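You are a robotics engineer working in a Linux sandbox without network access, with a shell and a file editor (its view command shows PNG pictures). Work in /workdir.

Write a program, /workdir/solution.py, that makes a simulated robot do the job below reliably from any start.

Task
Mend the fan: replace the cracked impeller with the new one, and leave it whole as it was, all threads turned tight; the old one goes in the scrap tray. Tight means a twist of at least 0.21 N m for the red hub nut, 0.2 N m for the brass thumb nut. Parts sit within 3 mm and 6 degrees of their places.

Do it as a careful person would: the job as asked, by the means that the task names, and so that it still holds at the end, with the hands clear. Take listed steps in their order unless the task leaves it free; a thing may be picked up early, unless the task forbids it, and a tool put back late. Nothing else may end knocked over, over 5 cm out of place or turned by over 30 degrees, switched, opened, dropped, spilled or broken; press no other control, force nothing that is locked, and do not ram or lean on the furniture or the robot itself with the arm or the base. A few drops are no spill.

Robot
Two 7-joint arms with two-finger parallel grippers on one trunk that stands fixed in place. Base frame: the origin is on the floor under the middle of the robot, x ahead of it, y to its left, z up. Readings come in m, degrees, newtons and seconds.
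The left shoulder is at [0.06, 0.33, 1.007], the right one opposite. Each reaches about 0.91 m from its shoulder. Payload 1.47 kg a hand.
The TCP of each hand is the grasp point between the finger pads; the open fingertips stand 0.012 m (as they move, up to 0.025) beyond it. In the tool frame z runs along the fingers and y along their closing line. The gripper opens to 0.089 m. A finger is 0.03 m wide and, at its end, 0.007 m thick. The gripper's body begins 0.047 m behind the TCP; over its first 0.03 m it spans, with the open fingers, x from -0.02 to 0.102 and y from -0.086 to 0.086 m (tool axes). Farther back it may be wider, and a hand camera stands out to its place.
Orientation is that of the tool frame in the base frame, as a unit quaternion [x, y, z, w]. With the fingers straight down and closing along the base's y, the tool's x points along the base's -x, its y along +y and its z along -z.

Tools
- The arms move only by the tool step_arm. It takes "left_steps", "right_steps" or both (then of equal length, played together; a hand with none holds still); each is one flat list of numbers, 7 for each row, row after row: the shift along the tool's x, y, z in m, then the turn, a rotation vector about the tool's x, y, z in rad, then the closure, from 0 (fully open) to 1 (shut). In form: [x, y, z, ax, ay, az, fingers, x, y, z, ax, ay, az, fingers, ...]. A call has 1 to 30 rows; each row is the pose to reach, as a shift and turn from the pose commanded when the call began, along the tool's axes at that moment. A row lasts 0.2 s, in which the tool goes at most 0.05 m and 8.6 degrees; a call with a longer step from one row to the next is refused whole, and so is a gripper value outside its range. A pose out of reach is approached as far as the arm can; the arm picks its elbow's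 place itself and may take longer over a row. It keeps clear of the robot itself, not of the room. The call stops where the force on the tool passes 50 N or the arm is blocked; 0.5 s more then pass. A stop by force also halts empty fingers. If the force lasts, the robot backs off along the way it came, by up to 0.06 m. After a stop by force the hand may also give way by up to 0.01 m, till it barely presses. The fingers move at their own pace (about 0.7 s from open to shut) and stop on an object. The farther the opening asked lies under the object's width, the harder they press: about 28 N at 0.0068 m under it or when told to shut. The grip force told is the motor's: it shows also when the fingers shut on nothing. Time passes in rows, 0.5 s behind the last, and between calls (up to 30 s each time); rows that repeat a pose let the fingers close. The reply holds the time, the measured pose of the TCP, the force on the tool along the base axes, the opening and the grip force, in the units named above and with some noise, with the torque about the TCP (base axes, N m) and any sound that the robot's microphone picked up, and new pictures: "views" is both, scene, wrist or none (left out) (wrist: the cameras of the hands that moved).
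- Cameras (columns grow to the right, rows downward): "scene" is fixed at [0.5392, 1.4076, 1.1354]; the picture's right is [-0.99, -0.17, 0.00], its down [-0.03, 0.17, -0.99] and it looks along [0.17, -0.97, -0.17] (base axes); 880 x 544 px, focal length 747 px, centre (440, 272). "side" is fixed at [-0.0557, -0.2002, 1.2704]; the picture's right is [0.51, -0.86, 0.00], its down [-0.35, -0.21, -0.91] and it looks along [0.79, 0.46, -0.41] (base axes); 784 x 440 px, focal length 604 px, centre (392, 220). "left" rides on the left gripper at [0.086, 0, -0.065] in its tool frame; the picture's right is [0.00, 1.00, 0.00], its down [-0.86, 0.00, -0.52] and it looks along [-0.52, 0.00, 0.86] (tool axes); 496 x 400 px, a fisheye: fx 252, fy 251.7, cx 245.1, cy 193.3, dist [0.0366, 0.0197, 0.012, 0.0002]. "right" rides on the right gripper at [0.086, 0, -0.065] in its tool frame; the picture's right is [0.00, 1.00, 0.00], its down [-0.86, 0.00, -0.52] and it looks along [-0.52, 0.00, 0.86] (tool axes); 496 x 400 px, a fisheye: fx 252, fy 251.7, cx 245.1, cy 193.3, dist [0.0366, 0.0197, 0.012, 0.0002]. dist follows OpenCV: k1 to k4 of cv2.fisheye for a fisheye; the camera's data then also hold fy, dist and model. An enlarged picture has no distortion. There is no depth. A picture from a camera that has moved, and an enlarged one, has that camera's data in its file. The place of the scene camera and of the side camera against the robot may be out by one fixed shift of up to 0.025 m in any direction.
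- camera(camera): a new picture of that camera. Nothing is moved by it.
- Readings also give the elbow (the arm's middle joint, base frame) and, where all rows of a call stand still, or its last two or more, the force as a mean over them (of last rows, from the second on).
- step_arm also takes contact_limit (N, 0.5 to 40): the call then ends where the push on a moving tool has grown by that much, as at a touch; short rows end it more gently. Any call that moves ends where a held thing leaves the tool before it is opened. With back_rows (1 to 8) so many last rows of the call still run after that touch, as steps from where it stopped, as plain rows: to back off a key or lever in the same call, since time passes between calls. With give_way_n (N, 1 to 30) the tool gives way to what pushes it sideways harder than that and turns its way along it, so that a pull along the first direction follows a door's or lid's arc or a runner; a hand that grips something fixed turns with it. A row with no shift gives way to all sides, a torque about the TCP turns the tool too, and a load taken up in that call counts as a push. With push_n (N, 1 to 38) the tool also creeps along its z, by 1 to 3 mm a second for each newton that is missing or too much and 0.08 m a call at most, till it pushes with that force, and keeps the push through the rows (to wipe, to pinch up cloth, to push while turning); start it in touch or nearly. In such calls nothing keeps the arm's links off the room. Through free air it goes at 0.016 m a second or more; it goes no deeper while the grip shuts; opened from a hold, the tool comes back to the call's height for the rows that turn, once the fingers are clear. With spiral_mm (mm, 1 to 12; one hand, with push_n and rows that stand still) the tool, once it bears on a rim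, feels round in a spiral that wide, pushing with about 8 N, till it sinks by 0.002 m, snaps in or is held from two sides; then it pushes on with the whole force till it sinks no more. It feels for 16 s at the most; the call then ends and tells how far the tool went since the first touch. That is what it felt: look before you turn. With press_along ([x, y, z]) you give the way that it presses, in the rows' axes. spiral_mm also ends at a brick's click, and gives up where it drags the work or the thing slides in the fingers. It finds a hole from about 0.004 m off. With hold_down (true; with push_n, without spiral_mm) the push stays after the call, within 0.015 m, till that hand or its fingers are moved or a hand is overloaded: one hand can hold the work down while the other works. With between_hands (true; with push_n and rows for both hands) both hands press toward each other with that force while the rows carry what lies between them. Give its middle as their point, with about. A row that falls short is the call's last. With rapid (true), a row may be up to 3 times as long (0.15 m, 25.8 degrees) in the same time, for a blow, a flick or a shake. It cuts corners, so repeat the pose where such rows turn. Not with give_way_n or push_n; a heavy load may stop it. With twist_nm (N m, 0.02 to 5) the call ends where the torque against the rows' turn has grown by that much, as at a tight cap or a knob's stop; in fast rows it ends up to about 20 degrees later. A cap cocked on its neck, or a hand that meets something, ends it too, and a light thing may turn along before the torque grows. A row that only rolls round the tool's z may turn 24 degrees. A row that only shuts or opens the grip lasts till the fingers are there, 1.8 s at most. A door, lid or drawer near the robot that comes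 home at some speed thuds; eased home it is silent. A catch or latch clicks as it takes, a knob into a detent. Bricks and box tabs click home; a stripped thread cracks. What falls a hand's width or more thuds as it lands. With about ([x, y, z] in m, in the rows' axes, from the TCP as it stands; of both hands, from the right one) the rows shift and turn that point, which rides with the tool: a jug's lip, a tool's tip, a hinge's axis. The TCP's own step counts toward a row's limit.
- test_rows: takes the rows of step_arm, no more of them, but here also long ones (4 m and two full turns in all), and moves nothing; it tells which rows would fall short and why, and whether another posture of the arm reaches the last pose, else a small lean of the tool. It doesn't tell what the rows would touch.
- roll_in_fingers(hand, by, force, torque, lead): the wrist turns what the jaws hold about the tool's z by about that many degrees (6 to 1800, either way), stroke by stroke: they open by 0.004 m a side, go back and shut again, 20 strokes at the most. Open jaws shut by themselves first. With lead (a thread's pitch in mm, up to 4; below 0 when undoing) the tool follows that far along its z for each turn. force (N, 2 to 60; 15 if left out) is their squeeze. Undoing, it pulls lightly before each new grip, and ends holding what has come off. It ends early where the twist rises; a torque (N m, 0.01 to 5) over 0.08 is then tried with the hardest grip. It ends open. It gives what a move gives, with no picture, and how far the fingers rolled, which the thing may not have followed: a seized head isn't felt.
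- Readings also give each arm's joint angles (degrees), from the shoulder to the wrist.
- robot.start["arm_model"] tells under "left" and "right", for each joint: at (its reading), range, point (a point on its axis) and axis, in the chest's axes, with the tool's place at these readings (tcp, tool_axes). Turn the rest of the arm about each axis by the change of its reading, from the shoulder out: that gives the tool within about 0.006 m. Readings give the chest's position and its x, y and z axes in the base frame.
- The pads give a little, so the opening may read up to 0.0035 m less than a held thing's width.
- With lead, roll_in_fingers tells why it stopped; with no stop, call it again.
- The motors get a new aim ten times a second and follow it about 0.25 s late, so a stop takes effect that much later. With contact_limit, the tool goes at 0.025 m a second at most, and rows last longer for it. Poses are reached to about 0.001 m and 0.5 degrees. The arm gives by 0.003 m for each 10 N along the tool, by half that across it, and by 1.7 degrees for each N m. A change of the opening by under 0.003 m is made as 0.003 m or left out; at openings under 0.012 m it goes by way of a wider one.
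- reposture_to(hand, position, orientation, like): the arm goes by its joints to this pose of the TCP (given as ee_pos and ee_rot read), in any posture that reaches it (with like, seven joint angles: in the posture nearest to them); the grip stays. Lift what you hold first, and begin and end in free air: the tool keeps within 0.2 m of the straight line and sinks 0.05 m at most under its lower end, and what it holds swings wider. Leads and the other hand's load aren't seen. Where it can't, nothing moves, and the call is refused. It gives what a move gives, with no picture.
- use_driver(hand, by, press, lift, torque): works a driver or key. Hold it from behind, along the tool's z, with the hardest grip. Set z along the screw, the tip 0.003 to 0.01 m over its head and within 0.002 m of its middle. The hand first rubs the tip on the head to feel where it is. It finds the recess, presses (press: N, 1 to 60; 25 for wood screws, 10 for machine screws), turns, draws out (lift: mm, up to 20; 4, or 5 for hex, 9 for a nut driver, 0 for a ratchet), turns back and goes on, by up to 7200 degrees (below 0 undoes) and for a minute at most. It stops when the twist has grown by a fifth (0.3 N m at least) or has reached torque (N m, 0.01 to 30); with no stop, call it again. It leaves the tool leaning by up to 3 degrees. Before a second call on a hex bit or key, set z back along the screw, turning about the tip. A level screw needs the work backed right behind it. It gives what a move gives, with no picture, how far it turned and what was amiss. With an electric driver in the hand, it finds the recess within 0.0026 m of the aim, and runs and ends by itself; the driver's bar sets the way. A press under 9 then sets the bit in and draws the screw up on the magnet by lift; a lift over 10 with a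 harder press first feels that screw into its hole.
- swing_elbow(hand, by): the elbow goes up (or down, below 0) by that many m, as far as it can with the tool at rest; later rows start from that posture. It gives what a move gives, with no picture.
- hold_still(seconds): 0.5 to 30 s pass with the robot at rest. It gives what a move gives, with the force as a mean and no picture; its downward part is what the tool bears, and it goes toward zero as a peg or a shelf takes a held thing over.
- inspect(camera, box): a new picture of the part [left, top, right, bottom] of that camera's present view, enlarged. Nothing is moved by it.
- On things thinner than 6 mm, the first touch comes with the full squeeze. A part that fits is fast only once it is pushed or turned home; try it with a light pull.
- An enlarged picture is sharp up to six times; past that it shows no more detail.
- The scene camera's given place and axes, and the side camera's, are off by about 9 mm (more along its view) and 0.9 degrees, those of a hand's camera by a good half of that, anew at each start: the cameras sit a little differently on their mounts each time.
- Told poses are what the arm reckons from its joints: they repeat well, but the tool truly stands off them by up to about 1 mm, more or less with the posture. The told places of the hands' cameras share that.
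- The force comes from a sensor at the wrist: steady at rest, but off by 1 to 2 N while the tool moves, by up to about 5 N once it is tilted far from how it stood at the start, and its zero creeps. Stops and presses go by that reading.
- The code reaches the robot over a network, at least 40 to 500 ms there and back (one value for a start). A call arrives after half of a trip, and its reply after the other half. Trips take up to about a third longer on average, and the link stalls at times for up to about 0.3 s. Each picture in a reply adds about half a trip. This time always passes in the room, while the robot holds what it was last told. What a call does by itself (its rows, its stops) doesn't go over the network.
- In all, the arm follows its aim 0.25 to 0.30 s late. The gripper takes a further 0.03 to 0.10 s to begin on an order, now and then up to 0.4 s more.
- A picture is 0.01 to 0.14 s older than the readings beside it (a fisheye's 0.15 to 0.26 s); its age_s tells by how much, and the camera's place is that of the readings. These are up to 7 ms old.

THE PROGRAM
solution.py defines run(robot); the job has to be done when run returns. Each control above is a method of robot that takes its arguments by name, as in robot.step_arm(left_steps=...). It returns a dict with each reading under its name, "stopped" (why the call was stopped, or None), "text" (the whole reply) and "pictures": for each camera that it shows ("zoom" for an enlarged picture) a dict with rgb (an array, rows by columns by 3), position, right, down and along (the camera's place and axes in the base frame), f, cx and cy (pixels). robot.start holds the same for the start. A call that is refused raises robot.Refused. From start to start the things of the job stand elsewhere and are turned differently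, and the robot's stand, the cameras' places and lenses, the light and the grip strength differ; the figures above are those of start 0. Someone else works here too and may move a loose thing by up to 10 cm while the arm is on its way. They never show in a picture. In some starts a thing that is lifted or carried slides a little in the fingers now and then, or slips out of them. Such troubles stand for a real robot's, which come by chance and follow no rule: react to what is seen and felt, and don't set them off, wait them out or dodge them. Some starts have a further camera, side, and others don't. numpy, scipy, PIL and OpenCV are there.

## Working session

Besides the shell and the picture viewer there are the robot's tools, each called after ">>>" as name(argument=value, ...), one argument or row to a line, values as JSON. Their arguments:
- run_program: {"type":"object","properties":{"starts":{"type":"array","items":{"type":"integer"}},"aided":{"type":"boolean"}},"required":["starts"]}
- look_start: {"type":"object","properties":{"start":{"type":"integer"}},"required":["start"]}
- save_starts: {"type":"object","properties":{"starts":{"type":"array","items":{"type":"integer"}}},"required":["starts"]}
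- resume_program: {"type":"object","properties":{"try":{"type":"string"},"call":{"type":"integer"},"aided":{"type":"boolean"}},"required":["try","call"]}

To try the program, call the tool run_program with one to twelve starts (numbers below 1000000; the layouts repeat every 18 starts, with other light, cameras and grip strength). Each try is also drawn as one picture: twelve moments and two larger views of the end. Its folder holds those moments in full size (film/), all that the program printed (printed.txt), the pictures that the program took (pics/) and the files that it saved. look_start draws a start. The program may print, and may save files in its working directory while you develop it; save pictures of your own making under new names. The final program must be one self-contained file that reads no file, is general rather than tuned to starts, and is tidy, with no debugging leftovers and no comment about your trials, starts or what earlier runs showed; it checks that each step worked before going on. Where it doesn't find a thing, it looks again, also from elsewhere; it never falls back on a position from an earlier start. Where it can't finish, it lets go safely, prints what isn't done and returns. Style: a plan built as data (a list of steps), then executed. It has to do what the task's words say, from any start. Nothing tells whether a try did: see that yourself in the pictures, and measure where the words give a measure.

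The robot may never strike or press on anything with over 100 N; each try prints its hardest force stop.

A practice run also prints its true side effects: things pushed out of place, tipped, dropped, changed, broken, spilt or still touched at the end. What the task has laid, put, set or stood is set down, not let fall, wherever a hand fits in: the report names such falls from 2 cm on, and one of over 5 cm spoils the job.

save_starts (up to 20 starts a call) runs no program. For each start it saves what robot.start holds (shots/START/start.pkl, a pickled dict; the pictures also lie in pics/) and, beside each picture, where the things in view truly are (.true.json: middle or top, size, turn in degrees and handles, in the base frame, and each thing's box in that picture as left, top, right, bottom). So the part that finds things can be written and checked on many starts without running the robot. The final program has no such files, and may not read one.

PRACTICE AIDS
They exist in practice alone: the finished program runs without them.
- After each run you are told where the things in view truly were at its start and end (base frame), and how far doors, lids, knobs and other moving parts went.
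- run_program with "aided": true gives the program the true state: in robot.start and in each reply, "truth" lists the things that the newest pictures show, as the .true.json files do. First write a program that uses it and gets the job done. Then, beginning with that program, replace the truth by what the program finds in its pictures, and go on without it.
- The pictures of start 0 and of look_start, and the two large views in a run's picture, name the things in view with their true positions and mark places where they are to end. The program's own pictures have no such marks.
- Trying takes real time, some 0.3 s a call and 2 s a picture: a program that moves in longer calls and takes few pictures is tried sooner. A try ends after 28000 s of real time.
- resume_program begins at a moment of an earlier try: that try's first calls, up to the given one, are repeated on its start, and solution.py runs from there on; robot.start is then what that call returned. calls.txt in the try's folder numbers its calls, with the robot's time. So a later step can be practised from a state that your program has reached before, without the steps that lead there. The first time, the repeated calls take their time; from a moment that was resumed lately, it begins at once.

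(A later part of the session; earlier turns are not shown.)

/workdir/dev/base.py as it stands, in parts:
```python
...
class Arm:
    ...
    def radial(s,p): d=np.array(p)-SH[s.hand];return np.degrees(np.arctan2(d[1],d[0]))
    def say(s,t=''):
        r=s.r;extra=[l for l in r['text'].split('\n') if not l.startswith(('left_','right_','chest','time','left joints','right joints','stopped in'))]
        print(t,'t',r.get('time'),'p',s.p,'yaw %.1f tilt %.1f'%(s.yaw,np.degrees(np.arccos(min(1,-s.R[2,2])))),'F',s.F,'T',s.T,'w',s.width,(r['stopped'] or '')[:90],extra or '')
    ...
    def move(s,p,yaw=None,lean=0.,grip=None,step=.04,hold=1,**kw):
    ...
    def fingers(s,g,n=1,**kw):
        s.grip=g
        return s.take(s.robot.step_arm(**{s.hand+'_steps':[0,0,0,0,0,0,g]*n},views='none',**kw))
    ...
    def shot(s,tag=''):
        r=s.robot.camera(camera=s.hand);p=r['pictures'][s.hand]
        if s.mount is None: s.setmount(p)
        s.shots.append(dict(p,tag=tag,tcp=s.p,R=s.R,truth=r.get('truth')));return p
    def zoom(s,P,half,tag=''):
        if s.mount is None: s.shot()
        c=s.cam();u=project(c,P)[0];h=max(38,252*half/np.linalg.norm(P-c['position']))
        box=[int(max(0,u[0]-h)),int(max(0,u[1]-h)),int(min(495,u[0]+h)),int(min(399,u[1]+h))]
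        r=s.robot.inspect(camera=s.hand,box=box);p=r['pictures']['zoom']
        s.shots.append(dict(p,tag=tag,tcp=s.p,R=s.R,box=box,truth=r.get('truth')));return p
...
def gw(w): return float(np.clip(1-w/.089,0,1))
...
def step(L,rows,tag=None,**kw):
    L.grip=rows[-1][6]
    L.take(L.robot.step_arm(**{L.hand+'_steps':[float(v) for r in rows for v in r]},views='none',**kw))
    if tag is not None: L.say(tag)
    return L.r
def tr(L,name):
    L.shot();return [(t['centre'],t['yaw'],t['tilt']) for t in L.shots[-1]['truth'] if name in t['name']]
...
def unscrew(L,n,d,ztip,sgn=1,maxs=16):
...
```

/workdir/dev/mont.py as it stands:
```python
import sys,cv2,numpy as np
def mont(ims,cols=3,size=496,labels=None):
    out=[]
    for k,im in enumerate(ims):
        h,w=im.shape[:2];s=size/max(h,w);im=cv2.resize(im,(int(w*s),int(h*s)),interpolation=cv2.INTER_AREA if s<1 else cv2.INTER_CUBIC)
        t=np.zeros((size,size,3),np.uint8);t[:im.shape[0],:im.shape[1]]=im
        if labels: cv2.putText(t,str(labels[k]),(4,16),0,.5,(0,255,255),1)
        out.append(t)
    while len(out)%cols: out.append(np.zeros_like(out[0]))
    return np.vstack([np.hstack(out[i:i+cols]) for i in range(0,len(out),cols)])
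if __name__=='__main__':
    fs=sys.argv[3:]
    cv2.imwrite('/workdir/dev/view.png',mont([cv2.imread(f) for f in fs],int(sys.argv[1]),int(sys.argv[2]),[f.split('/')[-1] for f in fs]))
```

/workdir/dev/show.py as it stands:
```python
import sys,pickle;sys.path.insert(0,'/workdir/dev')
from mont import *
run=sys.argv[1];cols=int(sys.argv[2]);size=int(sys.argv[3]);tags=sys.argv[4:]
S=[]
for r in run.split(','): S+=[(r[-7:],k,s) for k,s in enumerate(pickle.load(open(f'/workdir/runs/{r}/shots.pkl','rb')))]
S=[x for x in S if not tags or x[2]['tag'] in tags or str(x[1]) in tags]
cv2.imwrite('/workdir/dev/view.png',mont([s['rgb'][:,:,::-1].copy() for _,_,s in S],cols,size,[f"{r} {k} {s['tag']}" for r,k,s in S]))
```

>>> run_program(
  starts=[5,9,10],
  aided=true,
)

```text
start 5: the program ran to its end; ended at 82 s after 61 calls; force stops 0; side effects: none; picture: runs/008_start5/film.png
truly, at the start (base frame, m): fan motor middle [0.515, 0.201, 0.806], turned -67.0 degrees; new impeller middle [0.369, -0.061, 0.754], turned 108.0 degrees; fan guard middle [0.524, 0.204, 0.866], turned -67.0 degrees; red hub nut middle [0.515, 0.201, 0.835], turned -67.0 degrees; brass thumb nut middle [0.593, 0.233, 0.867], turned -67.0 degrees; brass thumb nut middle [0.449, 0.252, 0.867], turned -67.0 degrees; brass thumb nut middle [0.505, 0.117, 0.867], turned -67.0 degrees; cracked impeller middle [0.515, 0.201, 0.814], turned -67.0 degrees; scrap top [0.586, -0.145, 0.744], turned -90.0 degrees; scrap tray middle [0.586, -0.145, 0.755], turned -90.0 degrees
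truly, at the end (base frame, m): fan motor middle [0.515, 0.201, 0.806], turned -67.0 degrees; new impeller middle [0.369, -0.061, 0.754], turned 108.0 degrees; fan guard middle [0.524, 0.204, 0.866], turned -67.0 degrees; red hub nut middle [0.515, 0.201, 0.835], turned -67.0 degrees; brass thumb nut middle [0.593, 0.233, 0.867], turned -67.0 degrees; brass thumb nut middle [0.449, 0.252, 0.867], turned -72.0 degrees; brass thumb nut middle [0.505, 0.118, 0.867], turned -67.0 degrees; cracked impeller middle [0.515, 0.201, 0.814], turned -67.0 degrees; scrap top [0.586, -0.145, 0.744], turned -90.0 degrees; leaflet middle [0.838, 0.055, 0.873], turned -100.0 degrees; scrap tray middle [0.586, -0.145, 0.755], turned -90.0 degrees
   1.3 nut    0.0 Tz -0.14 F [-1.9 -2.9  0.6] w 0.0250 gf 27.8
   2.6 nut    0.0 Tz -0.08 F [-1.8 -3.2  0.4] w 0.0250 gf 28.3
   4.0 nut    0.0 Tz -0.13 F [ 0.  -3.1  0.1] w 0.0250 gf 27.8
   5.7 nut    0.0 Tz -0.15 F [-1.5 -3.5  0.4] w 0.0250 gf 27.9
  45.9 nut   26.0 Tz -0.02 F [ 0.8 -3.5  0. ] w 0.0242 gf 27.8
  38.1 nut   18.0 Tz 0.01 F [ 0.3 -3.3  0. ] w 0.0242 gf 28.2
  30.3 nut   11.0 Tz 0.12 F [ 0.1 -3.7  0.1] w 0.0242 gf 27.7
  22.3 nut    4.0 Tz 0.17 F [ 0.7 -3.6  0.1] w 0.0242 gf 28.1
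  14.7 nut   -2.0 Tz 0.24 F [ 0.6 -3.5  0. ] w 0.0246 gf 27.8
  12.7 nut   -3.0 Tz 0.30 F [ 2.6 -3.4 -0.1] w 0.0246 gf 28.2
  10.4 nut   -3.0 Tz 0.25 F [ 0.2 -3.2  0. ] w 0.0250 gf 28.0
   8.6 nut   -3.0 Tz 0.22 F [ 0.8 -3.7  0.1] w 0.0250 gf 28.0
   6.5 nut   -3.0 Tz 0.16 F [ 2.9 -3.8 -0.1] w 0.0250 gf 27.7
   4.1 nut   -3.0 Tz 0.18 F [-0.3 -3.5  0.1] w 0.0250 gf 27.8
   2.2 nut   -3.0 Tz 0.16 F [ 0.5 -4.1  0. ] w 0.0250 gf 28.0
   0.1 nut   -3.0 Tz 0.04 F [-0.2 -4.   0.1] w 0.0250 gf 27.4
  -1.7 nut   -3.0 Tz 0.12 F [ 0.4 -3.9  0.2] w 0.0250 gf 27.5
  -3.9 nut   -3.0 Tz 0.00 F [ 0.3 -4.1  0.2] w 0.0250 gf 28.3
  -5.7 nut   -3.0 Tz 0.04 F [ 0. -4.  0.] w 0.0250 gf 28.0
  -7.9 nut   -3.0 Tz 0.02 F [ 0.  -3.4  0. ] w 0.0250 gf 27.9
 -10.0 nut   -3.0 Tz -0.05 F [-0.4 -0.9  0. ] w 0.0246 gf 27.9
 -13.8 nut   -3.0 Tz 0.19 F [-0.1 -2.6  0. ] w 0.0242 gf 28.0
 -17.6 nut   -3.0 Tz 0.23 F [-0.2 -1.   0.2] w 0.0246 gf 27.7
 -21.7 nut   -3.0 Tz 0.14 F [ 0.   0.2 -0.1] w 0.0250 gf 27.5
 -25.6 nut   -3.0 Tz 0.21 F [ 0.  -0.1  0.2] w 0.0250 gf 28.0
roll ccw t 48.0 p [0.4487 0.2507 0.8881] yaw 52.9 tilt 0.3 F [-0.2  0.  -0.1] T [-0.01 -0.03  0.01] w 0.0374  ['fingers rolled: -90.0', 'strokes: 2']
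74.0
roll cw t 67.1 p [0.4482 0.251  0.8874] yaw -126.6 tilt 0.0 F [ 0.1 -0.4  0.1] T [0.06 0.01 0.02] w 0.0367  ['fingers rolled: 180.0', 'strokes: 4']
-5.0
roll cw t 81.9 p [0.4493 0.2512 0.8873] yaw -156.1 tilt 0.1 F [ 0.  -0.2 -0.1] T [0.02 0.01 0.  ] w 0.0378  ['fingers rolled: 90.0', 'strokes: 2']
-5.0

start 9: the program ran to its end; ended at 71 s after 61 calls; force stops 0; side effects: none; picture: runs/008_start9/film.png
truly, at the start (base frame, m): fan motor middle [0.559, 0.204, 0.806], turned -41.0 degrees; new impeller middle [0.484, -0.096, 0.754], turned -25.0 degrees; fan guard middle [0.565, 0.211, 0.866], turned -41.0 degrees; red hub nut middle [0.559, 0.204, 0.835], turned -41.0 degrees; brass thumb nut middle [0.614, 0.268, 0.867], turned -41.0 degrees; brass thumb nut middle [0.477, 0.22, 0.867], turned -41.0 degrees; brass thumb nut middle [0.586, 0.125, 0.867], turned -41.0 degrees; cracked impeller middle [0.559, 0.205, 0.814], turned -41.0 degrees; scrap top [0.686, -0.145, 0.744], turned -90.0 degrees; scrap tray middle [0.686, -0.145, 0.755], turned -90.0 degrees
truly, at the end (base frame, m): fan motor middle [0.559, 0.204, 0.806], turned -41.0 degrees; new impeller middle [0.484, -0.096, 0.754], turned -25.0 degrees; fan guard middle [0.565, 0.211, 0.866], turned -41.0 degrees; red hub nut middle [0.559, 0.204, 0.835], turned -41.0 degrees; brass thumb nut middle [0.614, 0.268, 0.867], turned -41.0 degrees; brass thumb nut middle [0.477, 0.22, 0.867], turned -46.0 degrees; brass thumb nut middle [0.586, 0.125, 0.867], turned -41.0 degrees; cracked impeller middle [0.559, 0.205, 0.814], turned -41.0 degrees; scrap top [0.686, -0.145, 0.744], turned -90.0 degrees; scrap tray middle [0.686, -0.145, 0.755], turned -90.0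 degrees
   1.3 nut    0.0 Tz -0.18 F [-0.1  3.2  0. ] w 0.0248 gf 26.7
   2.6 nut    0.0 Tz -0.17 F [ 0.5  1.  -0.1] w 0.0248 gf 25.2
   4.2 nut    0.0 Tz -0.15 F [2.2 1.1 0. ] w 0.0248 gf 25.8
   5.6 nut    0.0 Tz -0.14 F [0.8 2.4 0.2] w 0.0248 gf 26.1
  45.9 nut   26.0 Tz -0.01 F [1.4 3.2 0.1] w 0.0240 gf 25.5
  38.4 nut   19.0 Tz 0.03 F [2.3 2.8 0.1] w 0.0240 gf 25.8
  30.3 nut   11.0 Tz 0.01 F [1.9 2.5 0.2] w 0.0240 gf 25.8
  22.6 nut    4.0 Tz 0.19 F [1.4 3.2 0.3] w 0.0240 gf 26.2
  14.5 nut   -2.0 Tz 0.31 F [-1.   3.1  0.9] w 0.0244 gf 25.8
  12.8 nut   -2.0 Tz 0.26 F [-0.7  3.   0.7] w 0.0244 gf 25.7
  10.6 nut   -2.0 Tz 0.26 F [-0.8  3.1  0.6] w 0.0248 gf 25.8
   8.3 nut   -3.0 Tz 0.20 F [-0.7  3.2  0.3] w 0.0248 gf 25.6
   6.6 nut   -3.0 Tz 0.19 F [-0.7  3.4  0.6] w 0.0248 gf 25.1
   4.6 nut   -3.0 Tz 0.12 F [-0.5  3.4  0.4] w 0.0248 gf 25.9
   2.5 nut   -3.0 Tz 0.18 F [-0.1  3.2  0.2] w 0.0248 gf 25.7
   0.2 nut   -3.0 Tz 0.11 F [-0.2  3.3  0.7] w 0.0248 gf 26.0
  -1.6 nut   -3.0 Tz 0.15 F [-0.1  3.3  0.4] w 0.0248 gf 26.4
  -3.6 nut   -3.0 Tz 0.12 F [0.  3.5 0.5] w 0.0248 gf 26.0
  -6.0 nut   -3.0 Tz 0.10 F [-0.2  1.3  0. ] w 0.0248 gf 25.9
  -8.0 nut   -3.0 Tz -0.05 F [ 0.4  0.2 -0.2] w 0.0248 gf 25.8
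  -9.8 nut   -3.0 Tz 0.01 F [0.1 0.3 0. ] w 0.0244 gf 25.6
 -13.8 nut   -3.0 Tz 0.17 F [-1.3  2.4  0.2] w 0.0240 gf 25.7
 -17.7 nut   -3.0 Tz 0.30 F [ 1.  -0.3 -0.2] w 0.0244 gf 25.8
 -21.7 nut   -3.0 Tz 0.25 F [1.4 1.9 0.2] w 0.0248 gf 25.6
 -25.6 nut   -3.0 Tz 0.19 F [ 0.1  0.8 -0.1] w 0.0248 gf 26.1
roll ccw t 48.0 p [0.4777 0.2207 0.8873] yaw 48.9 tilt 0.5 F [ 0.   0.1 -0.1] T [-0.02  0.   -0.01] w 0.0376  ['fingers rolled: -90.0', 'strokes: 2']
74.0
roll cw t 63.0 p [0.4764 0.2206 0.887 ] yaw -33.6 tilt 0.4 F [-0.1 -0.1  0. ] T [ 0.01 -0.02 -0.01] w 0.0376 the twist at the wrist rose to the torque asked for ['fingers rolled: 83.0', 'strokes: 3', 'stopped: the twist at the wrist rose to the torque asked for']
-4.0
roll cw t 70.5 p [0.4769 0.2209 0.887 ] yaw -123.5 tilt 0.3 F [ 0.2 -0.2 -0.1] T [ 0.02  0.03 -0.01] w 0.0376  ['fingers rolled: 90.0', 'strokes: 2']
-5.0

start 10: the program ran to its end; ended at 69 s after 60 calls; force stops 0; side effects: none; picture: runs/008_start10/film.png
truly, at the start (base frame, m): fan motor middle [0.524, 0.16, 0.806], turned -17.0 degrees; new impeller middle [0.398, -0.143, 0.754], turned 120.0 degrees; fan guard middle [0.526, 0.169, 0.866], turned -17.0 degrees; red hub nut middle [0.524, 0.16, 0.835], turned -17.0 degrees; brass thumb nut middle [0.548, 0.241, 0.867], turned -17.0 degrees; brass thumb nut middle [0.442, 0.141, 0.867], turned -17.0 degrees; brass thumb nut middle [0.581, 0.099, 0.867], turned -17.0 degrees; cracked impeller middle [0.523, 0.16, 0.814], turned -17.0 degrees; scrap top [0.586, -0.095, 0.744], turned -90.0 degrees; scrap tray middle [0.586, -0.095, 0.755], turned -90.0 degrees
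truly, at the end (base frame, m): fan motor middle [0.523, 0.16, 0.806], turned -17.0 degrees; new impeller middle [0.398, -0.143, 0.754], turned 120.0 degrees; fan guard middle [0.526, 0.169, 0.866], turned -17.0 degrees; red hub nut middle [0.523, 0.16, 0.835], turned -17.0 degrees; brass thumb nut middle [0.547, 0.241, 0.867], turned -17.0 degrees; brass thumb nut middle [0.442, 0.141, 0.867], turned -22.0 degrees; brass thumb nut middle [0.581, 0.099, 0.867], turned -17.0 degrees; cracked impeller middle [0.523, 0.16, 0.814], turned -17.0 degrees; scrap top [0.586, -0.095, 0.744], turned -90.0 degrees; scrap tray middle [0.586, -0.095, 0.755], turned -90.0 degrees; leaflet middle [0.833, 0.128, 0.873], turned -87.0 degrees
   1.1 nut    1.0 Tz -0.22 F [-0.4  1.3  2.6] w 0.0243 gf 28.6
   2.7 nut    3.0 Tz -0.07 F [-0.3  1.   2.5] w 0.0243 gf 27.4
   4.1 nut    4.0 Tz -0.19 F [-0.4  0.6  2.6] w 0.0243 gf 28.2
   5.6 nut    6.0 Tz -0.04 F [-0.3  0.8  2.6] w 0.0243 gf 27.7
  45.8 nut   46.0 Tz -0.02 F [0.5 3.1 3.1] w 0.0243 gf 28.1
  38.2 nut   41.0 Tz 0.01 F [-1.7  2.5  3.6] w 0.0243 gf 28.3
  30.4 nut   33.0 Tz 0.02 F [-1.4  2.3  3.6] w 0.0243 gf 28.1
  21.9 nut   25.0 Tz 0.00 F [0.3 0.1 0.1] w 0.0243 gf 27.5
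  14.2 nut   17.0 Tz 0.00 F [-0.2 -0.4  0.1] w 0.0243 gf 27.8
  12.0 nut   15.0 Tz 0.01 F [-0.4 -0.3  0. ] w 0.0243 gf 27.8
  10.0 nut   13.0 Tz -0.06 F [-0.3 -0.2  0. ] w 0.0243 gf 27.4
   7.9 nut   11.0 Tz 0.03 F [-0.3 -0.4 -0.2] w 0.0243 gf 28.2
   6.2 nut   10.0 Tz 0.12 F [-0.2 -0.2 -0.1] w 0.0243 gf 28.0
   4.1 nut    8.0 Tz 0.15 F [-0.1  0.   0. ] w 0.0243 gf 27.6
   2.2 nut    7.0 Tz 0.08 F [ 0.1 -0.3 -0.2] w 0.0239 gf 28.0
   0.5 nut    6.0 Tz 0.20 F [-0.4 -0.5  0. ] w 0.0239 gf 28.0
  -1.6 nut    4.0 Tz 0.08 F [-0.2 -0.4  0.2] w 0.0239 gf 27.9
  -3.6 nut    3.0 Tz 0.09 F [-0.3 -0.5 -0.1] w 0.0239 gf 27.9
  -5.7 nut    1.0 Tz 0.26 F [ 0.  -0.2 -0.5] w 0.0243 gf 27.8
  -7.4 nut    0.0 Tz 0.28 F [ 0.1 -0.3 -0.3] w 0.0243 gf 27.7
  -9.5 nut   -1.0 Tz 0.25 F [ 0.1 -0.7 -0.1] w 0.0243 gf 28.1
 -13.4 nut   -3.0 Tz 0.19 F [-0.3 -0.3  0. ] w 0.0243 gf 27.8
 -17.8 nut   -3.0 Tz 0.23 F [-0.6 -0.6  0. ] w 0.0249 gf 27.9
 -21.9 nut   -3.0 Tz 0.12 F [-0.6 -0.5  0. ] w 0.0249 gf 27.7
 -25.7 nut   -3.0 Tz 0.18 F [-0.2 -0.5  0.1] w 0.0249 gf 27.6
roll ccw t 45.7 p [0.4426 0.1423 0.8875] yaw 37.7 tilt 0.4 F [-0.2 -0.2  0.1] T [ 0.03 -0.05  0.  ] w 0.0376  ['fingers rolled: -90.0', 'strokes: 2']
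68.0
roll cw t 61.0 p [0.4406 0.1418 0.8875] yaw -37.4 tilt 0.2 F [ 0.1 -0.1  0. ] T [0.02 0.01 0.01] w 0.0376 the twist at the wrist rose to the torque asked for ['fingers rolled: 63.0', 'strokes: 3', 'stopped: the twist at the wrist rose to the torque asked for']
-4.0
roll cw t 68.7 p [0.4419 0.1421 0.8873] yaw -127.6 tilt 0.3 F [-0.2 -0.4 -0.1] T [ 0.05 -0.03  0.  ] w 0.0376  ['fingers rolled: 90.0', 'strokes: 2']
-5.0
```

```bash
cd /workdir; cat > dev/e7.py <<'E'
def screw(L,d,n=10):
    g=gw(d+.009);z0=L.p[2]
    for s in range(n):
        rows=[];a0=0
        if s: rows=[[0,0,0,0,0,0,g]]+[[0,0,0,0,0,-A*k,g] for k in range(1,13)];a0=-12*A
        if s: step(L,rows+[[0,0,0,0,0,a0,1]])
        step(L,[[0,0,.001*k*23.5/360,0,0,A*k,1] for k in range(1,13)],twist_nm=.15)
        print('  s',s,'dz %.4f'%(L.p[2]-z0),'yaw %.0f'%L.yaw,L.F,L.T,L.width,L.r['stopped'],min(tr(L,'nut'),key=lambda t:np.linalg.norm(np.array(t[0])-L.p)))
        if L.r['stopped'] and s>1: break
    step(L,[[0,0,0,0,0,0,g]]+[[0,0,0,0,0,-A*k,g] for k in range(1,4)]+[[0,0,0,0,0,-3*A,1]])
    for k in range(12):
        step(L,[[0,0,0,0,0,np.radians(4),1]]*2);print('   t',L.T[2],L.width,min(tr(L,'nut'),key=lambda t:np.linalg.norm(np.array(t[0])-L.p)))
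    L.fingers(g);L.move(L.p+[0,0,.06])
def run(robot):
    L=Arm(robot,'left');L.grip=1
    c=np.array([.515,.201,.835]);ra=L.radial(c)
    try:
        L.fingers(gw(.04));L.move([c[0],c[1],.93]);unscrew(L,c,.028,.830)
        L.move([c[0],c[1],.92],yaw=ra);L.zoom(L.p+[0,0,-.012],.025,'heldred');L.zoom([c[0],c[1],.83],.025,'oldhub')
        L.move([.345,.2,.92]);L.move([.345,.2,.78]);L.move([.345,.2,.76],contact_limit=3);L.say('set red')
        L.fingers(gw(.04));L.move([.345,.2,.83]);L.zoom([.345,.2,.755],.02,'parkedred');L.move([.345,.2,.92]);red=np.array(tr(L,'red')[0][0])
        L.move([c[0],c[1],.92],yaw=ra,grip=gw(.042));L.zoom([c[0],c[1],.82],.075,'old')
        L.move([c[0],c[1],.86]);L.move([c[0],c[1],.825],contact_limit=3);L.say('blade touch')
        L.move(L.p+[0,0,.003]);L.fingers(1);L.say('old grip');hg=L.p[2]
        L.move([c[0],c[1],.90],contact_limit=5);L.say('old up');L.move([c[0],c[1],.93]);L.shot('heldold');L.zoom(L.p+[0,0,-.012],.025,'heldold')
        L.move([.578,-.138,.93],yaw=-33);L.say();L.shot('overtray');L.move([.578,-.138,hg-.045]);L.move([.578,-.138,hg-.065],contact_limit=3);L.say('set old')
        L.fingers(gw(.045));L.move([.578,-.138,.88],grip=0);L.shot('intray')
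        L.move([c[0],c[1],.92],yaw=ra);L.zoom([c[0],c[1],.82],.03,'shaft');L.move([c[0],c[1],.92],yaw=ra+110);L.zoom([c[0],c[1],.82],.03,'shaft');L.zoom([c[0],c[1],.82],.1,'shaft')
        n=np.array([.369,-.061,.768]);L.move([n[0],n[1],.92],yaw=-40);L.move([n[0],n[1],.86]);L.zoom(n,.075,'new');L.zoom(n,.025,'newhub')
        L.move([n[0],n[1],hg-.05],grip=gw(.042));L.move([n[0],n[1],hg-.06],contact_limit=3);L.fingers(1);L.say('new grip')
        L.move([n[0],n[1],.93]);L.move([c[0],c[1],.93],yaw=ra);L.zoom(L.p+[0,0,-.012],.025,'heldnew');print(tr(L,'new'))
        L.move([c[0]+.001,c[1],hg+.046]);L.move([c[0]+.001,c[1],hg-.005],contact_limit=5);L.say('new on');print(tr(L,'new'))
        L.fingers(gw(.042));L.move([c[0],c[1],.92]);L.zoom([c[0],c[1],.83],.025,'newon');print(tr(L,'new'))
        L.move([red[0],red[1],.92],grip=gw(.04));L.move([red[0],red[1],.767]);L.fingers(1);L.move([red[0],red[1],.92])
        L.move([c[0],c[1],.92],yaw=ra+141);L.move([c[0],c[1]+.001,.875]);L.move([c[0],c[1]+.001,.855],contact_limit=4);L.say('red on');print(tr(L,'red'))
        screw(L,.028,12)
        g=np.array([.465,.4515]);L.move([g[0],g[1],.93],yaw=-15.7,grip=gw(.05));L.move([g[0],g[1],.7705]);L.fingers(1);L.move([g[0],g[1],.92])
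        L.move([c[0],c[1],.92],yaw=-15.7);L.shot('heldguard');L.move([c[0],c[1],.906]);L.move([c[0],c[1],.88],contact_limit=5);L.say('guard on')
        L.fingers(gw(.05));L.move([c[0],c[1],.93]);print(tr(L,'guard'))
        L.move([.653,.372,.93],yaw=180,grip=gw(.04));L.move([.653,.372,.767]);L.fingers(1);L.move([.653,.372,.92])
        n=np.array([.449,.252]);L.move([n[0],n[1],.92],yaw=L.radial([*n,0])+141);L.move([n[0],n[1]+.001,.903]);L.move([n[0],n[1]+.001,.885],contact_limit=4);L.say('nut on');print(tr(L,'brass'))
        screw(L,.025,12)
    finally:
        pickle.dump(L.shots,open('shots.pkl','wb'))
E
cat dev/base.py dev/e7.py > solution.py
```

```text
(no output)
```

>>> resume_program(
  try="006_start5",
  call=105,
  aided=true,
)

```text
start 5: the program ran to its end; ended at 655 s after 199 calls; force stops 0; side effects: none; picture: runs/009_start5/film.png
truly, at the start (base frame, m): fan motor middle [0.515, 0.201, 0.806], turned -67.0 degrees; new impeller middle [0.369, -0.061, 0.754], turned 108.0 degrees; fan guard middle [0.524, 0.204, 0.866], turned -67.0 degrees; red hub nut middle [0.515, 0.201, 0.835], turned -67.0 degrees; brass thumb nut middle [0.593, 0.233, 0.867], turned -67.0 degrees; brass thumb nut middle [0.449, 0.252, 0.867], turned -67.0 degrees; brass thumb nut middle [0.505, 0.117, 0.867], turned -67.0 degrees; cracked impeller middle [0.515, 0.201, 0.814], turned -67.0 degrees; scrap top [0.586, -0.145, 0.744], turned -90.0 degrees; scrap tray middle [0.586, -0.145, 0.755], turned -90.0 degrees
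truly, at the end (base frame, m): fan motor middle [0.515, 0.202, 0.806], turned -67.0 degrees; new impeller middle [0.369, -0.061, 0.754], turned 108.0 degrees; fan guard middle [0.524, 0.205, 0.866], turned -68.0 degrees; red hub nut middle [0.515, 0.202, 0.835], turned 82.0 degrees; brass thumb nut middle [0.655, 0.472, 0.747], turned 73.0 degrees; brass thumb nut middle [0.448, 0.253, 0.867], turned 95.0 degrees; brass thumb nut middle [0.654, 0.422, 0.747], turned 89.0 degrees; cracked impeller middle [0.579, -0.138, 0.758], turned -84.0 degrees; scrap top [0.586, -0.145, 0.744], turned -90.0 degrees; scrap tray middle [0.586, -0.145, 0.755], turned -90.0 degrees; leaflet middle [0.838, 0.055, 0.873], turned -100.0 degrees
0.515, 0.202, 0.835], 93.0, 0)
   t 0.25 0.0269 ([0.515, 0.202, 0.835], 90.0, 0)
   t 0.23 0.0273 ([0.515, 0.202, 0.835], 87.0, 0)
   t 0.29 0.0273 ([0.515, 0.202, 0.835], 83.0, 0)
   t 0.37 0.0273 ([0.515, 0.202, 0.835], 81.0, 0)
   t 0.32 0.0277 ([0.515, 0.202, 0.835], 81.0, 0)
guard on t 552.6 p [0.5156 0.2012 0.886 ] yaw -15.7 tilt 0.3 F [-0.3  0.9  0.9] T [-0.21  0.05  0.01] w 0.0374 stopped in row 2 (left hand): the force on the tool changed by as much as was asked; the c 
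[([0.524, 0.205, 0.866], -67.0, 0)]
nut on t 572.4 p [0.4489 0.2524 0.897 ] yaw 129.7 tilt 0.2 F [-0.2  0.2 -0.5] T [-0.05 -0.04  0.  ] w 0.0242 stopped in row 1 (left hand): the force on the tool changed by as much as was asked; the c 
[([0.655, 0.472, 0.747], 73.0, 0), ([0.449, 0.253, 0.878], 24.0, 1), ([0.654, 0.422, 0.747], 89.0, 0)]
  s 0 dz -0.0005 yaw -152 [-0.6 -0.2 -0.3] [-0.06  0.01  0.01] 0.0242 None ([0.449, 0.253, 0.877], 103.0, 1)
  s 1 dz -0.0010 yaw -153 [ 0.  -2.9  0.1] [-0.04  0.04  0.03] 0.025 None ([0.448, 0.253, 0.873], -179.0, 0)
  s 2 dz -0.0020 yaw -152 [-2.3 -2.9  0.5] [-0.08  0.    0.03] 0.0246 None ([0.448, 0.253, 0.872], -102.0, 0)
  s 3 dz -0.0027 yaw -152 [-0.2 -3.2  0.1] [-0.06  0.01  0.03] 0.025 None ([0.448, 0.253, 0.871], -24.0, 0)
  s 4 dz -0.0032 yaw -152 [-2.9 -2.7  0.6] [-0.12 -0.05  0.03] 0.025 None ([0.448, 0.253, 0.87], 54.0, 0)
  s 5 dz -0.0039 yaw -152 [-0.1 -3.1 -0.1] [-0.12 -0.03  0.02] 0.0246 None ([0.448, 0.253, 0.87], 131.0, 0)
  s 6 dz -0.0053 yaw -152 [ 0.6 -2.2  0.2] [-0.04  0.02  0.04] 0.025 None ([0.448, 0.253, 0.869], -151.0, 0)
  s 7 dz -0.0059 yaw -152 [-1.9 -2.8  0.7] [-0.12  0.02  0.03] 0.0246 None ([0.448, 0.253, 0.868], -73.0, 0)
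  s 8 dz -0.0065 yaw -66 [-0.5  2.6  0.7] [ 0.03  0.01 -0.14] 0.0246 stopped in row 10 (left hand): the torque grew by the amount asked; the commanded pose is now the measured one ([0.448, 0.253, 0.867], 97.0, 0)
   t 0.1 0.025 ([0.448, 0.253, 0.867], 97.0, 0)
   t -0.07 0.0246 ([0.448, 0.253, 0.867], 97.0, 0)
   t 0.15 0.0242 ([0.448, 0.253, 0.867], 97.0, 0)
   t 0.29 0.0246 ([0.448, 0.253, 0.867], 97.0, 0)
   t 0.25 0.0246 ([0.448, 0.253, 0.867], 95.0, 0)
   t 0.22 0.025 ([0.448, 0.253, 0.867], 95.0, 0)
   t 0.21 0.025 ([0.448, 0.253, 0.867], 95.0, 0)
   t 0.16 0.025 ([0.448, 0.253, 0.867], 95.0, 0)
   t 0.11 0.025 ([0.448, 0.253, 0.867], 95.0, 0)
   t 0.05 0.0246 ([0.448, 0.253, 0.867], 95.0, 0)
   t 0.04 0.0246 ([0.448, 0.253, 0.867], 95.0, 0)
   t 0.22 0.0246 ([0.448, 0.253, 0.867], 95.0, 0)
```

```bash
cd /workdir; cut -c1-190 runs/009_start5/printed.txt | head -52
```

```text
at nut t 324.3 p [0.5144 0.2011 0.8544] yaw -156.8 tilt 0.3 F [ 0.  -0.1  0.4] T [0.01 0.   0.01] w 0.0363  
  s 0 dz 0.0015 [ 2.  -3.6 -1.9] [-0.02 -0.02  0.03] 0.0273 None
  s 1 dz 0.0024 [ 2.1 -3.6 -2.8] [-0.17  0.05 -0.01] 0.0281 None
  s 2 dz 0.0028 [ 1.7 -1.4 -5.3] [-0.05 -0.01  0.03] 0.0277 None
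  s 3 dz 0.0037 [ 2.9 -4.1 -4.3] [-0.08 -0.04  0.  ] 0.0277 None
  s 4 dz 0.0046 [ 1.3 -3.4 -1.9] [ 0.02 -0.05 -0.03] 0.0281 None
  s 5 dz 0.0052 [ 2.7 -3.9 -4.8] [-0.14  0.04 -0.02] 0.0273 None
  s 6 dz 0.0062 [ 2.1 -3.4 -2.7] [-0.12  0.08  0.  ] 0.0281 None
  s 7 dz 0.0084 [ 0.4 -2.7 -0.2] [-0.05  0.02  0.01] 0.0273 None
lifted t 381.0 p [0.5151 0.2013 0.8831] yaw 125.2 tilt 0.1 F [ 0.   0.1 -0.2] T [-0.02  0.    0.  ] w 0.0273  
set red t 391.2 p [0.3456 0.2005 0.7655] yaw -16.2 tilt 0.0 F [0.3 0.  0.3] T [0.02 0.   0.01] w 0.0273 stopped in row 2 (left hand): the force on the tool changed by as much as was asked; t
blade touch t 400.6 p [0.515  0.2007 0.8371] yaw -15.7 tilt 0.0 F [0.1 0.1 0.3] T [0.   0.02 0.01] w 0.0406 stopped in row 1 (left hand): the force on the tool changed by as much as was aske
old grip t 402.9 p [0.515  0.2007 0.8403] yaw -15.7 tilt 0.0 F [0.2 0.1 0.3] T [-0.01  0.04  0.01] w 0.0335  
old up t 406.1 p [0.5146 0.2009 0.9002] yaw -15.7 tilt 0.0 F [ 0.1  0.5 -0.4] T [-0.07  0.01  0.01] w 0.0335  
 t 412.0 p [ 0.5783 -0.1372  0.9291] yaw -33.1 tilt 0.2 F [-0.1  0.1 -0.4] T [-0.02 -0.02  0.01] w 0.0335  
set old t 416.1 p [ 0.578  -0.1388  0.784 ] yaw -33.0 tilt 0.3 F [0.  0.1 0.4] T [-0.04 -0.01  0.01] w 0.0335 stopped in row 1 (left hand): the force on the tool changed by as much as was as
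new grip t 432.8 p [0.428  0.0452 0.92  ] yaw 14.2 tilt 0.4 F [0.  0.1 0. ] T [-0.02  0.01  0.01] w 0.0  
[([0.369, -0.061, 0.754], 108.0, 0)]
new on t 438.9 p [0.5157 0.2008 0.8666] yaw -15.3 tilt 0.3 F [0.1 0.  0.4] T [-0.01 -0.01  0.01] w 0.0 stopped in row 2 (left hand): the force on the tool changed by as much as was asked; th
[([0.369, -0.061, 0.754], 108.0, 0)]
[([0.369, -0.061, 0.754], 108.0, 0)]
red on t 455.4 p [0.5156 0.2025 0.869 ] yaw 125.1 tilt 0.1 F [-0.1  0.3  0.8] T [-0.02  0.02  0.01] w 0.0273 stopped in row 1 (left hand): the force on the tool changed by as much as was ask
[([0.515, 0.204, 0.85], 17.0, 0)]
  s 0 dz -0.0003 yaw -157 [0.3 0.2 0.2] [-0.04  0.04  0.  ] 0.0273 None ([0.514, 0.202, 0.849], 95.0, 0)
  s 1 dz -0.0013 yaw -157 [-2.3 -3.3  0.1] [-0.29  0.07  0.04] 0.0273 None ([0.515, 0.201, 0.842], 160.0, 0)
  s 2 dz -0.0025 yaw -157 [-1.9 -4.7  0.1] [-0.17 -0.03  0.03] 0.0281 None ([0.515, 0.201, 0.841], -123.0, 0)
  s 3 dz -0.0034 yaw -157 [-2.6 -3.4  0. ] [-0.31  0.05  0.03] 0.0277 None ([0.515, 0.201, 0.84], -46.0, 0)
  s 4 dz -0.0045 yaw -157 [-0.4 -2.2  0.2] [-0.05  0.07  0.03] 0.0273 None ([0.515, 0.201, 0.839], 36.0, 0)
  s 5 dz -0.0051 yaw -157 [-3.  -2.7  0.1] [-0.21  0.08  0.03] 0.0281 None ([0.515, 0.201, 0.838], 114.0, 0)
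  s 6 dz -0.0058 yaw -157 [-2.6 -2.9  0.4] [-0.26  0.06  0.04] 0.0273 None ([0.515, 0.202, 0.837], -170.0, 0)
  s 7 dz -0.0066 yaw -157 [-2.9 -3.1 -0.1] [-0.17  0.03  0.03] 0.0277 None ([0.515, 0.202, 0.836], -91.0, 0)
  s 8 dz -0.0069 yaw -55 [-6.4  4.   2.7] [-0.03  0.18 -0.04] 0.0273 stopped in row 10 (left hand): the torque grew by the amount asked; the commanded pose is now the measured one ([0.515, 0
   t 0.09 0.0281 ([0.515, 0.202, 0.836], 105.0, 0)
   t 0.12 0.0281 ([0.515, 0.202, 0.836], 101.0, 0)
   t 0.17 0.0281 ([0.515, 0.202, 0.836], 98.0, 0)
   t 0.18 0.0281 ([0.515, 0.202, 0.835], 95.0, 0)
   t 0.11 0.0277 ([0.515, 0.202, 0.835], 95.0, 0)
   t 0.1 0.0273 ([0.515, 0.202, 0.835], 95.0, 0)
   t 0.22 0.0273 ([0.515, 0.202, 0.835], 93.0, 0)
   t 0.25 0.0269 ([0.515, 0.202, 0.835], 90.0, 0)
   t 0.23 0.0273 ([0.515, 0.202, 0.835], 87.0, 0)
   t 0.29 0.0273 ([0.515, 0.202, 0.835], 83.0, 0)
   t 0.37 0.0273 ([0.515, 0.202, 0.835], 81.0, 0)
   t 0.32 0.0277 ([0.515, 0.202, 0.835], 81.0, 0)
guard on t 552.6 p [0.5156 0.2012 0.886 ] yaw -15.7 tilt 0.3 F [-0.3  0.9  0.9] T [-0.21  0.05  0.01] w 0.0374 stopped in row 2 (left hand): the force on the tool changed by as much as was a
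[([0.524, 0.205, 0.866], -67.0, 0)]
nut on t 572.4 p [0.4489 0.2524 0.897 ] yaw 129.7 tilt 0.2 F [-0.2  0.2 -0.5] T [-0.05 -0.04  0.  ] w 0.0242 stopped in row 1 (left hand): the force on the tool changed by as much as was ask
[([0.655, 0.472, 0.747], 73.0, 0), ([0.449, 0.253, 0.878], 24.0, 1), ([0.654, 0.422, 0.747], 89.0, 0)]
  s 0 dz -0.0005 yaw -152 [-0.6 -0.2 -0.3] [-0.06  0.01  0.01] 0.0242 None ([0.449, 0.253, 0.877], 103.0, 1)
  s 1 dz -0.0010 yaw -153 [ 0.  -2.9  0.1] [-0.04  0.04  0.03] 0.025 None ([0.448, 0.253, 0.873], -179.0, 0)
  s 2 dz -0.0020 yaw -152 [-2.3 -2.9  0.5] [-0.08  0.    0.03] 0.0246 None ([0.448, 0.253, 0.872], -102.0, 0)
  s 3 dz -0.0027 yaw -152 [-0.2 -3.2  0.1] [-0.06  0.01  0.03] 0.025 None ([0.448, 0.253, 0.871], -24.0, 0)
```

```bash
cd /workdir; python3 dev/show.py 009_start5 4 440 heldred oldhub parkedred old heldold overtray intray shaft new; grep -n "step_arm" runs/009_start5/calls.txt | sed -n 1,3p
```

```text
1:1 4.6 s step_arm
2:2 8.7 s step_arm
4:4 13.5 s step_arm
```

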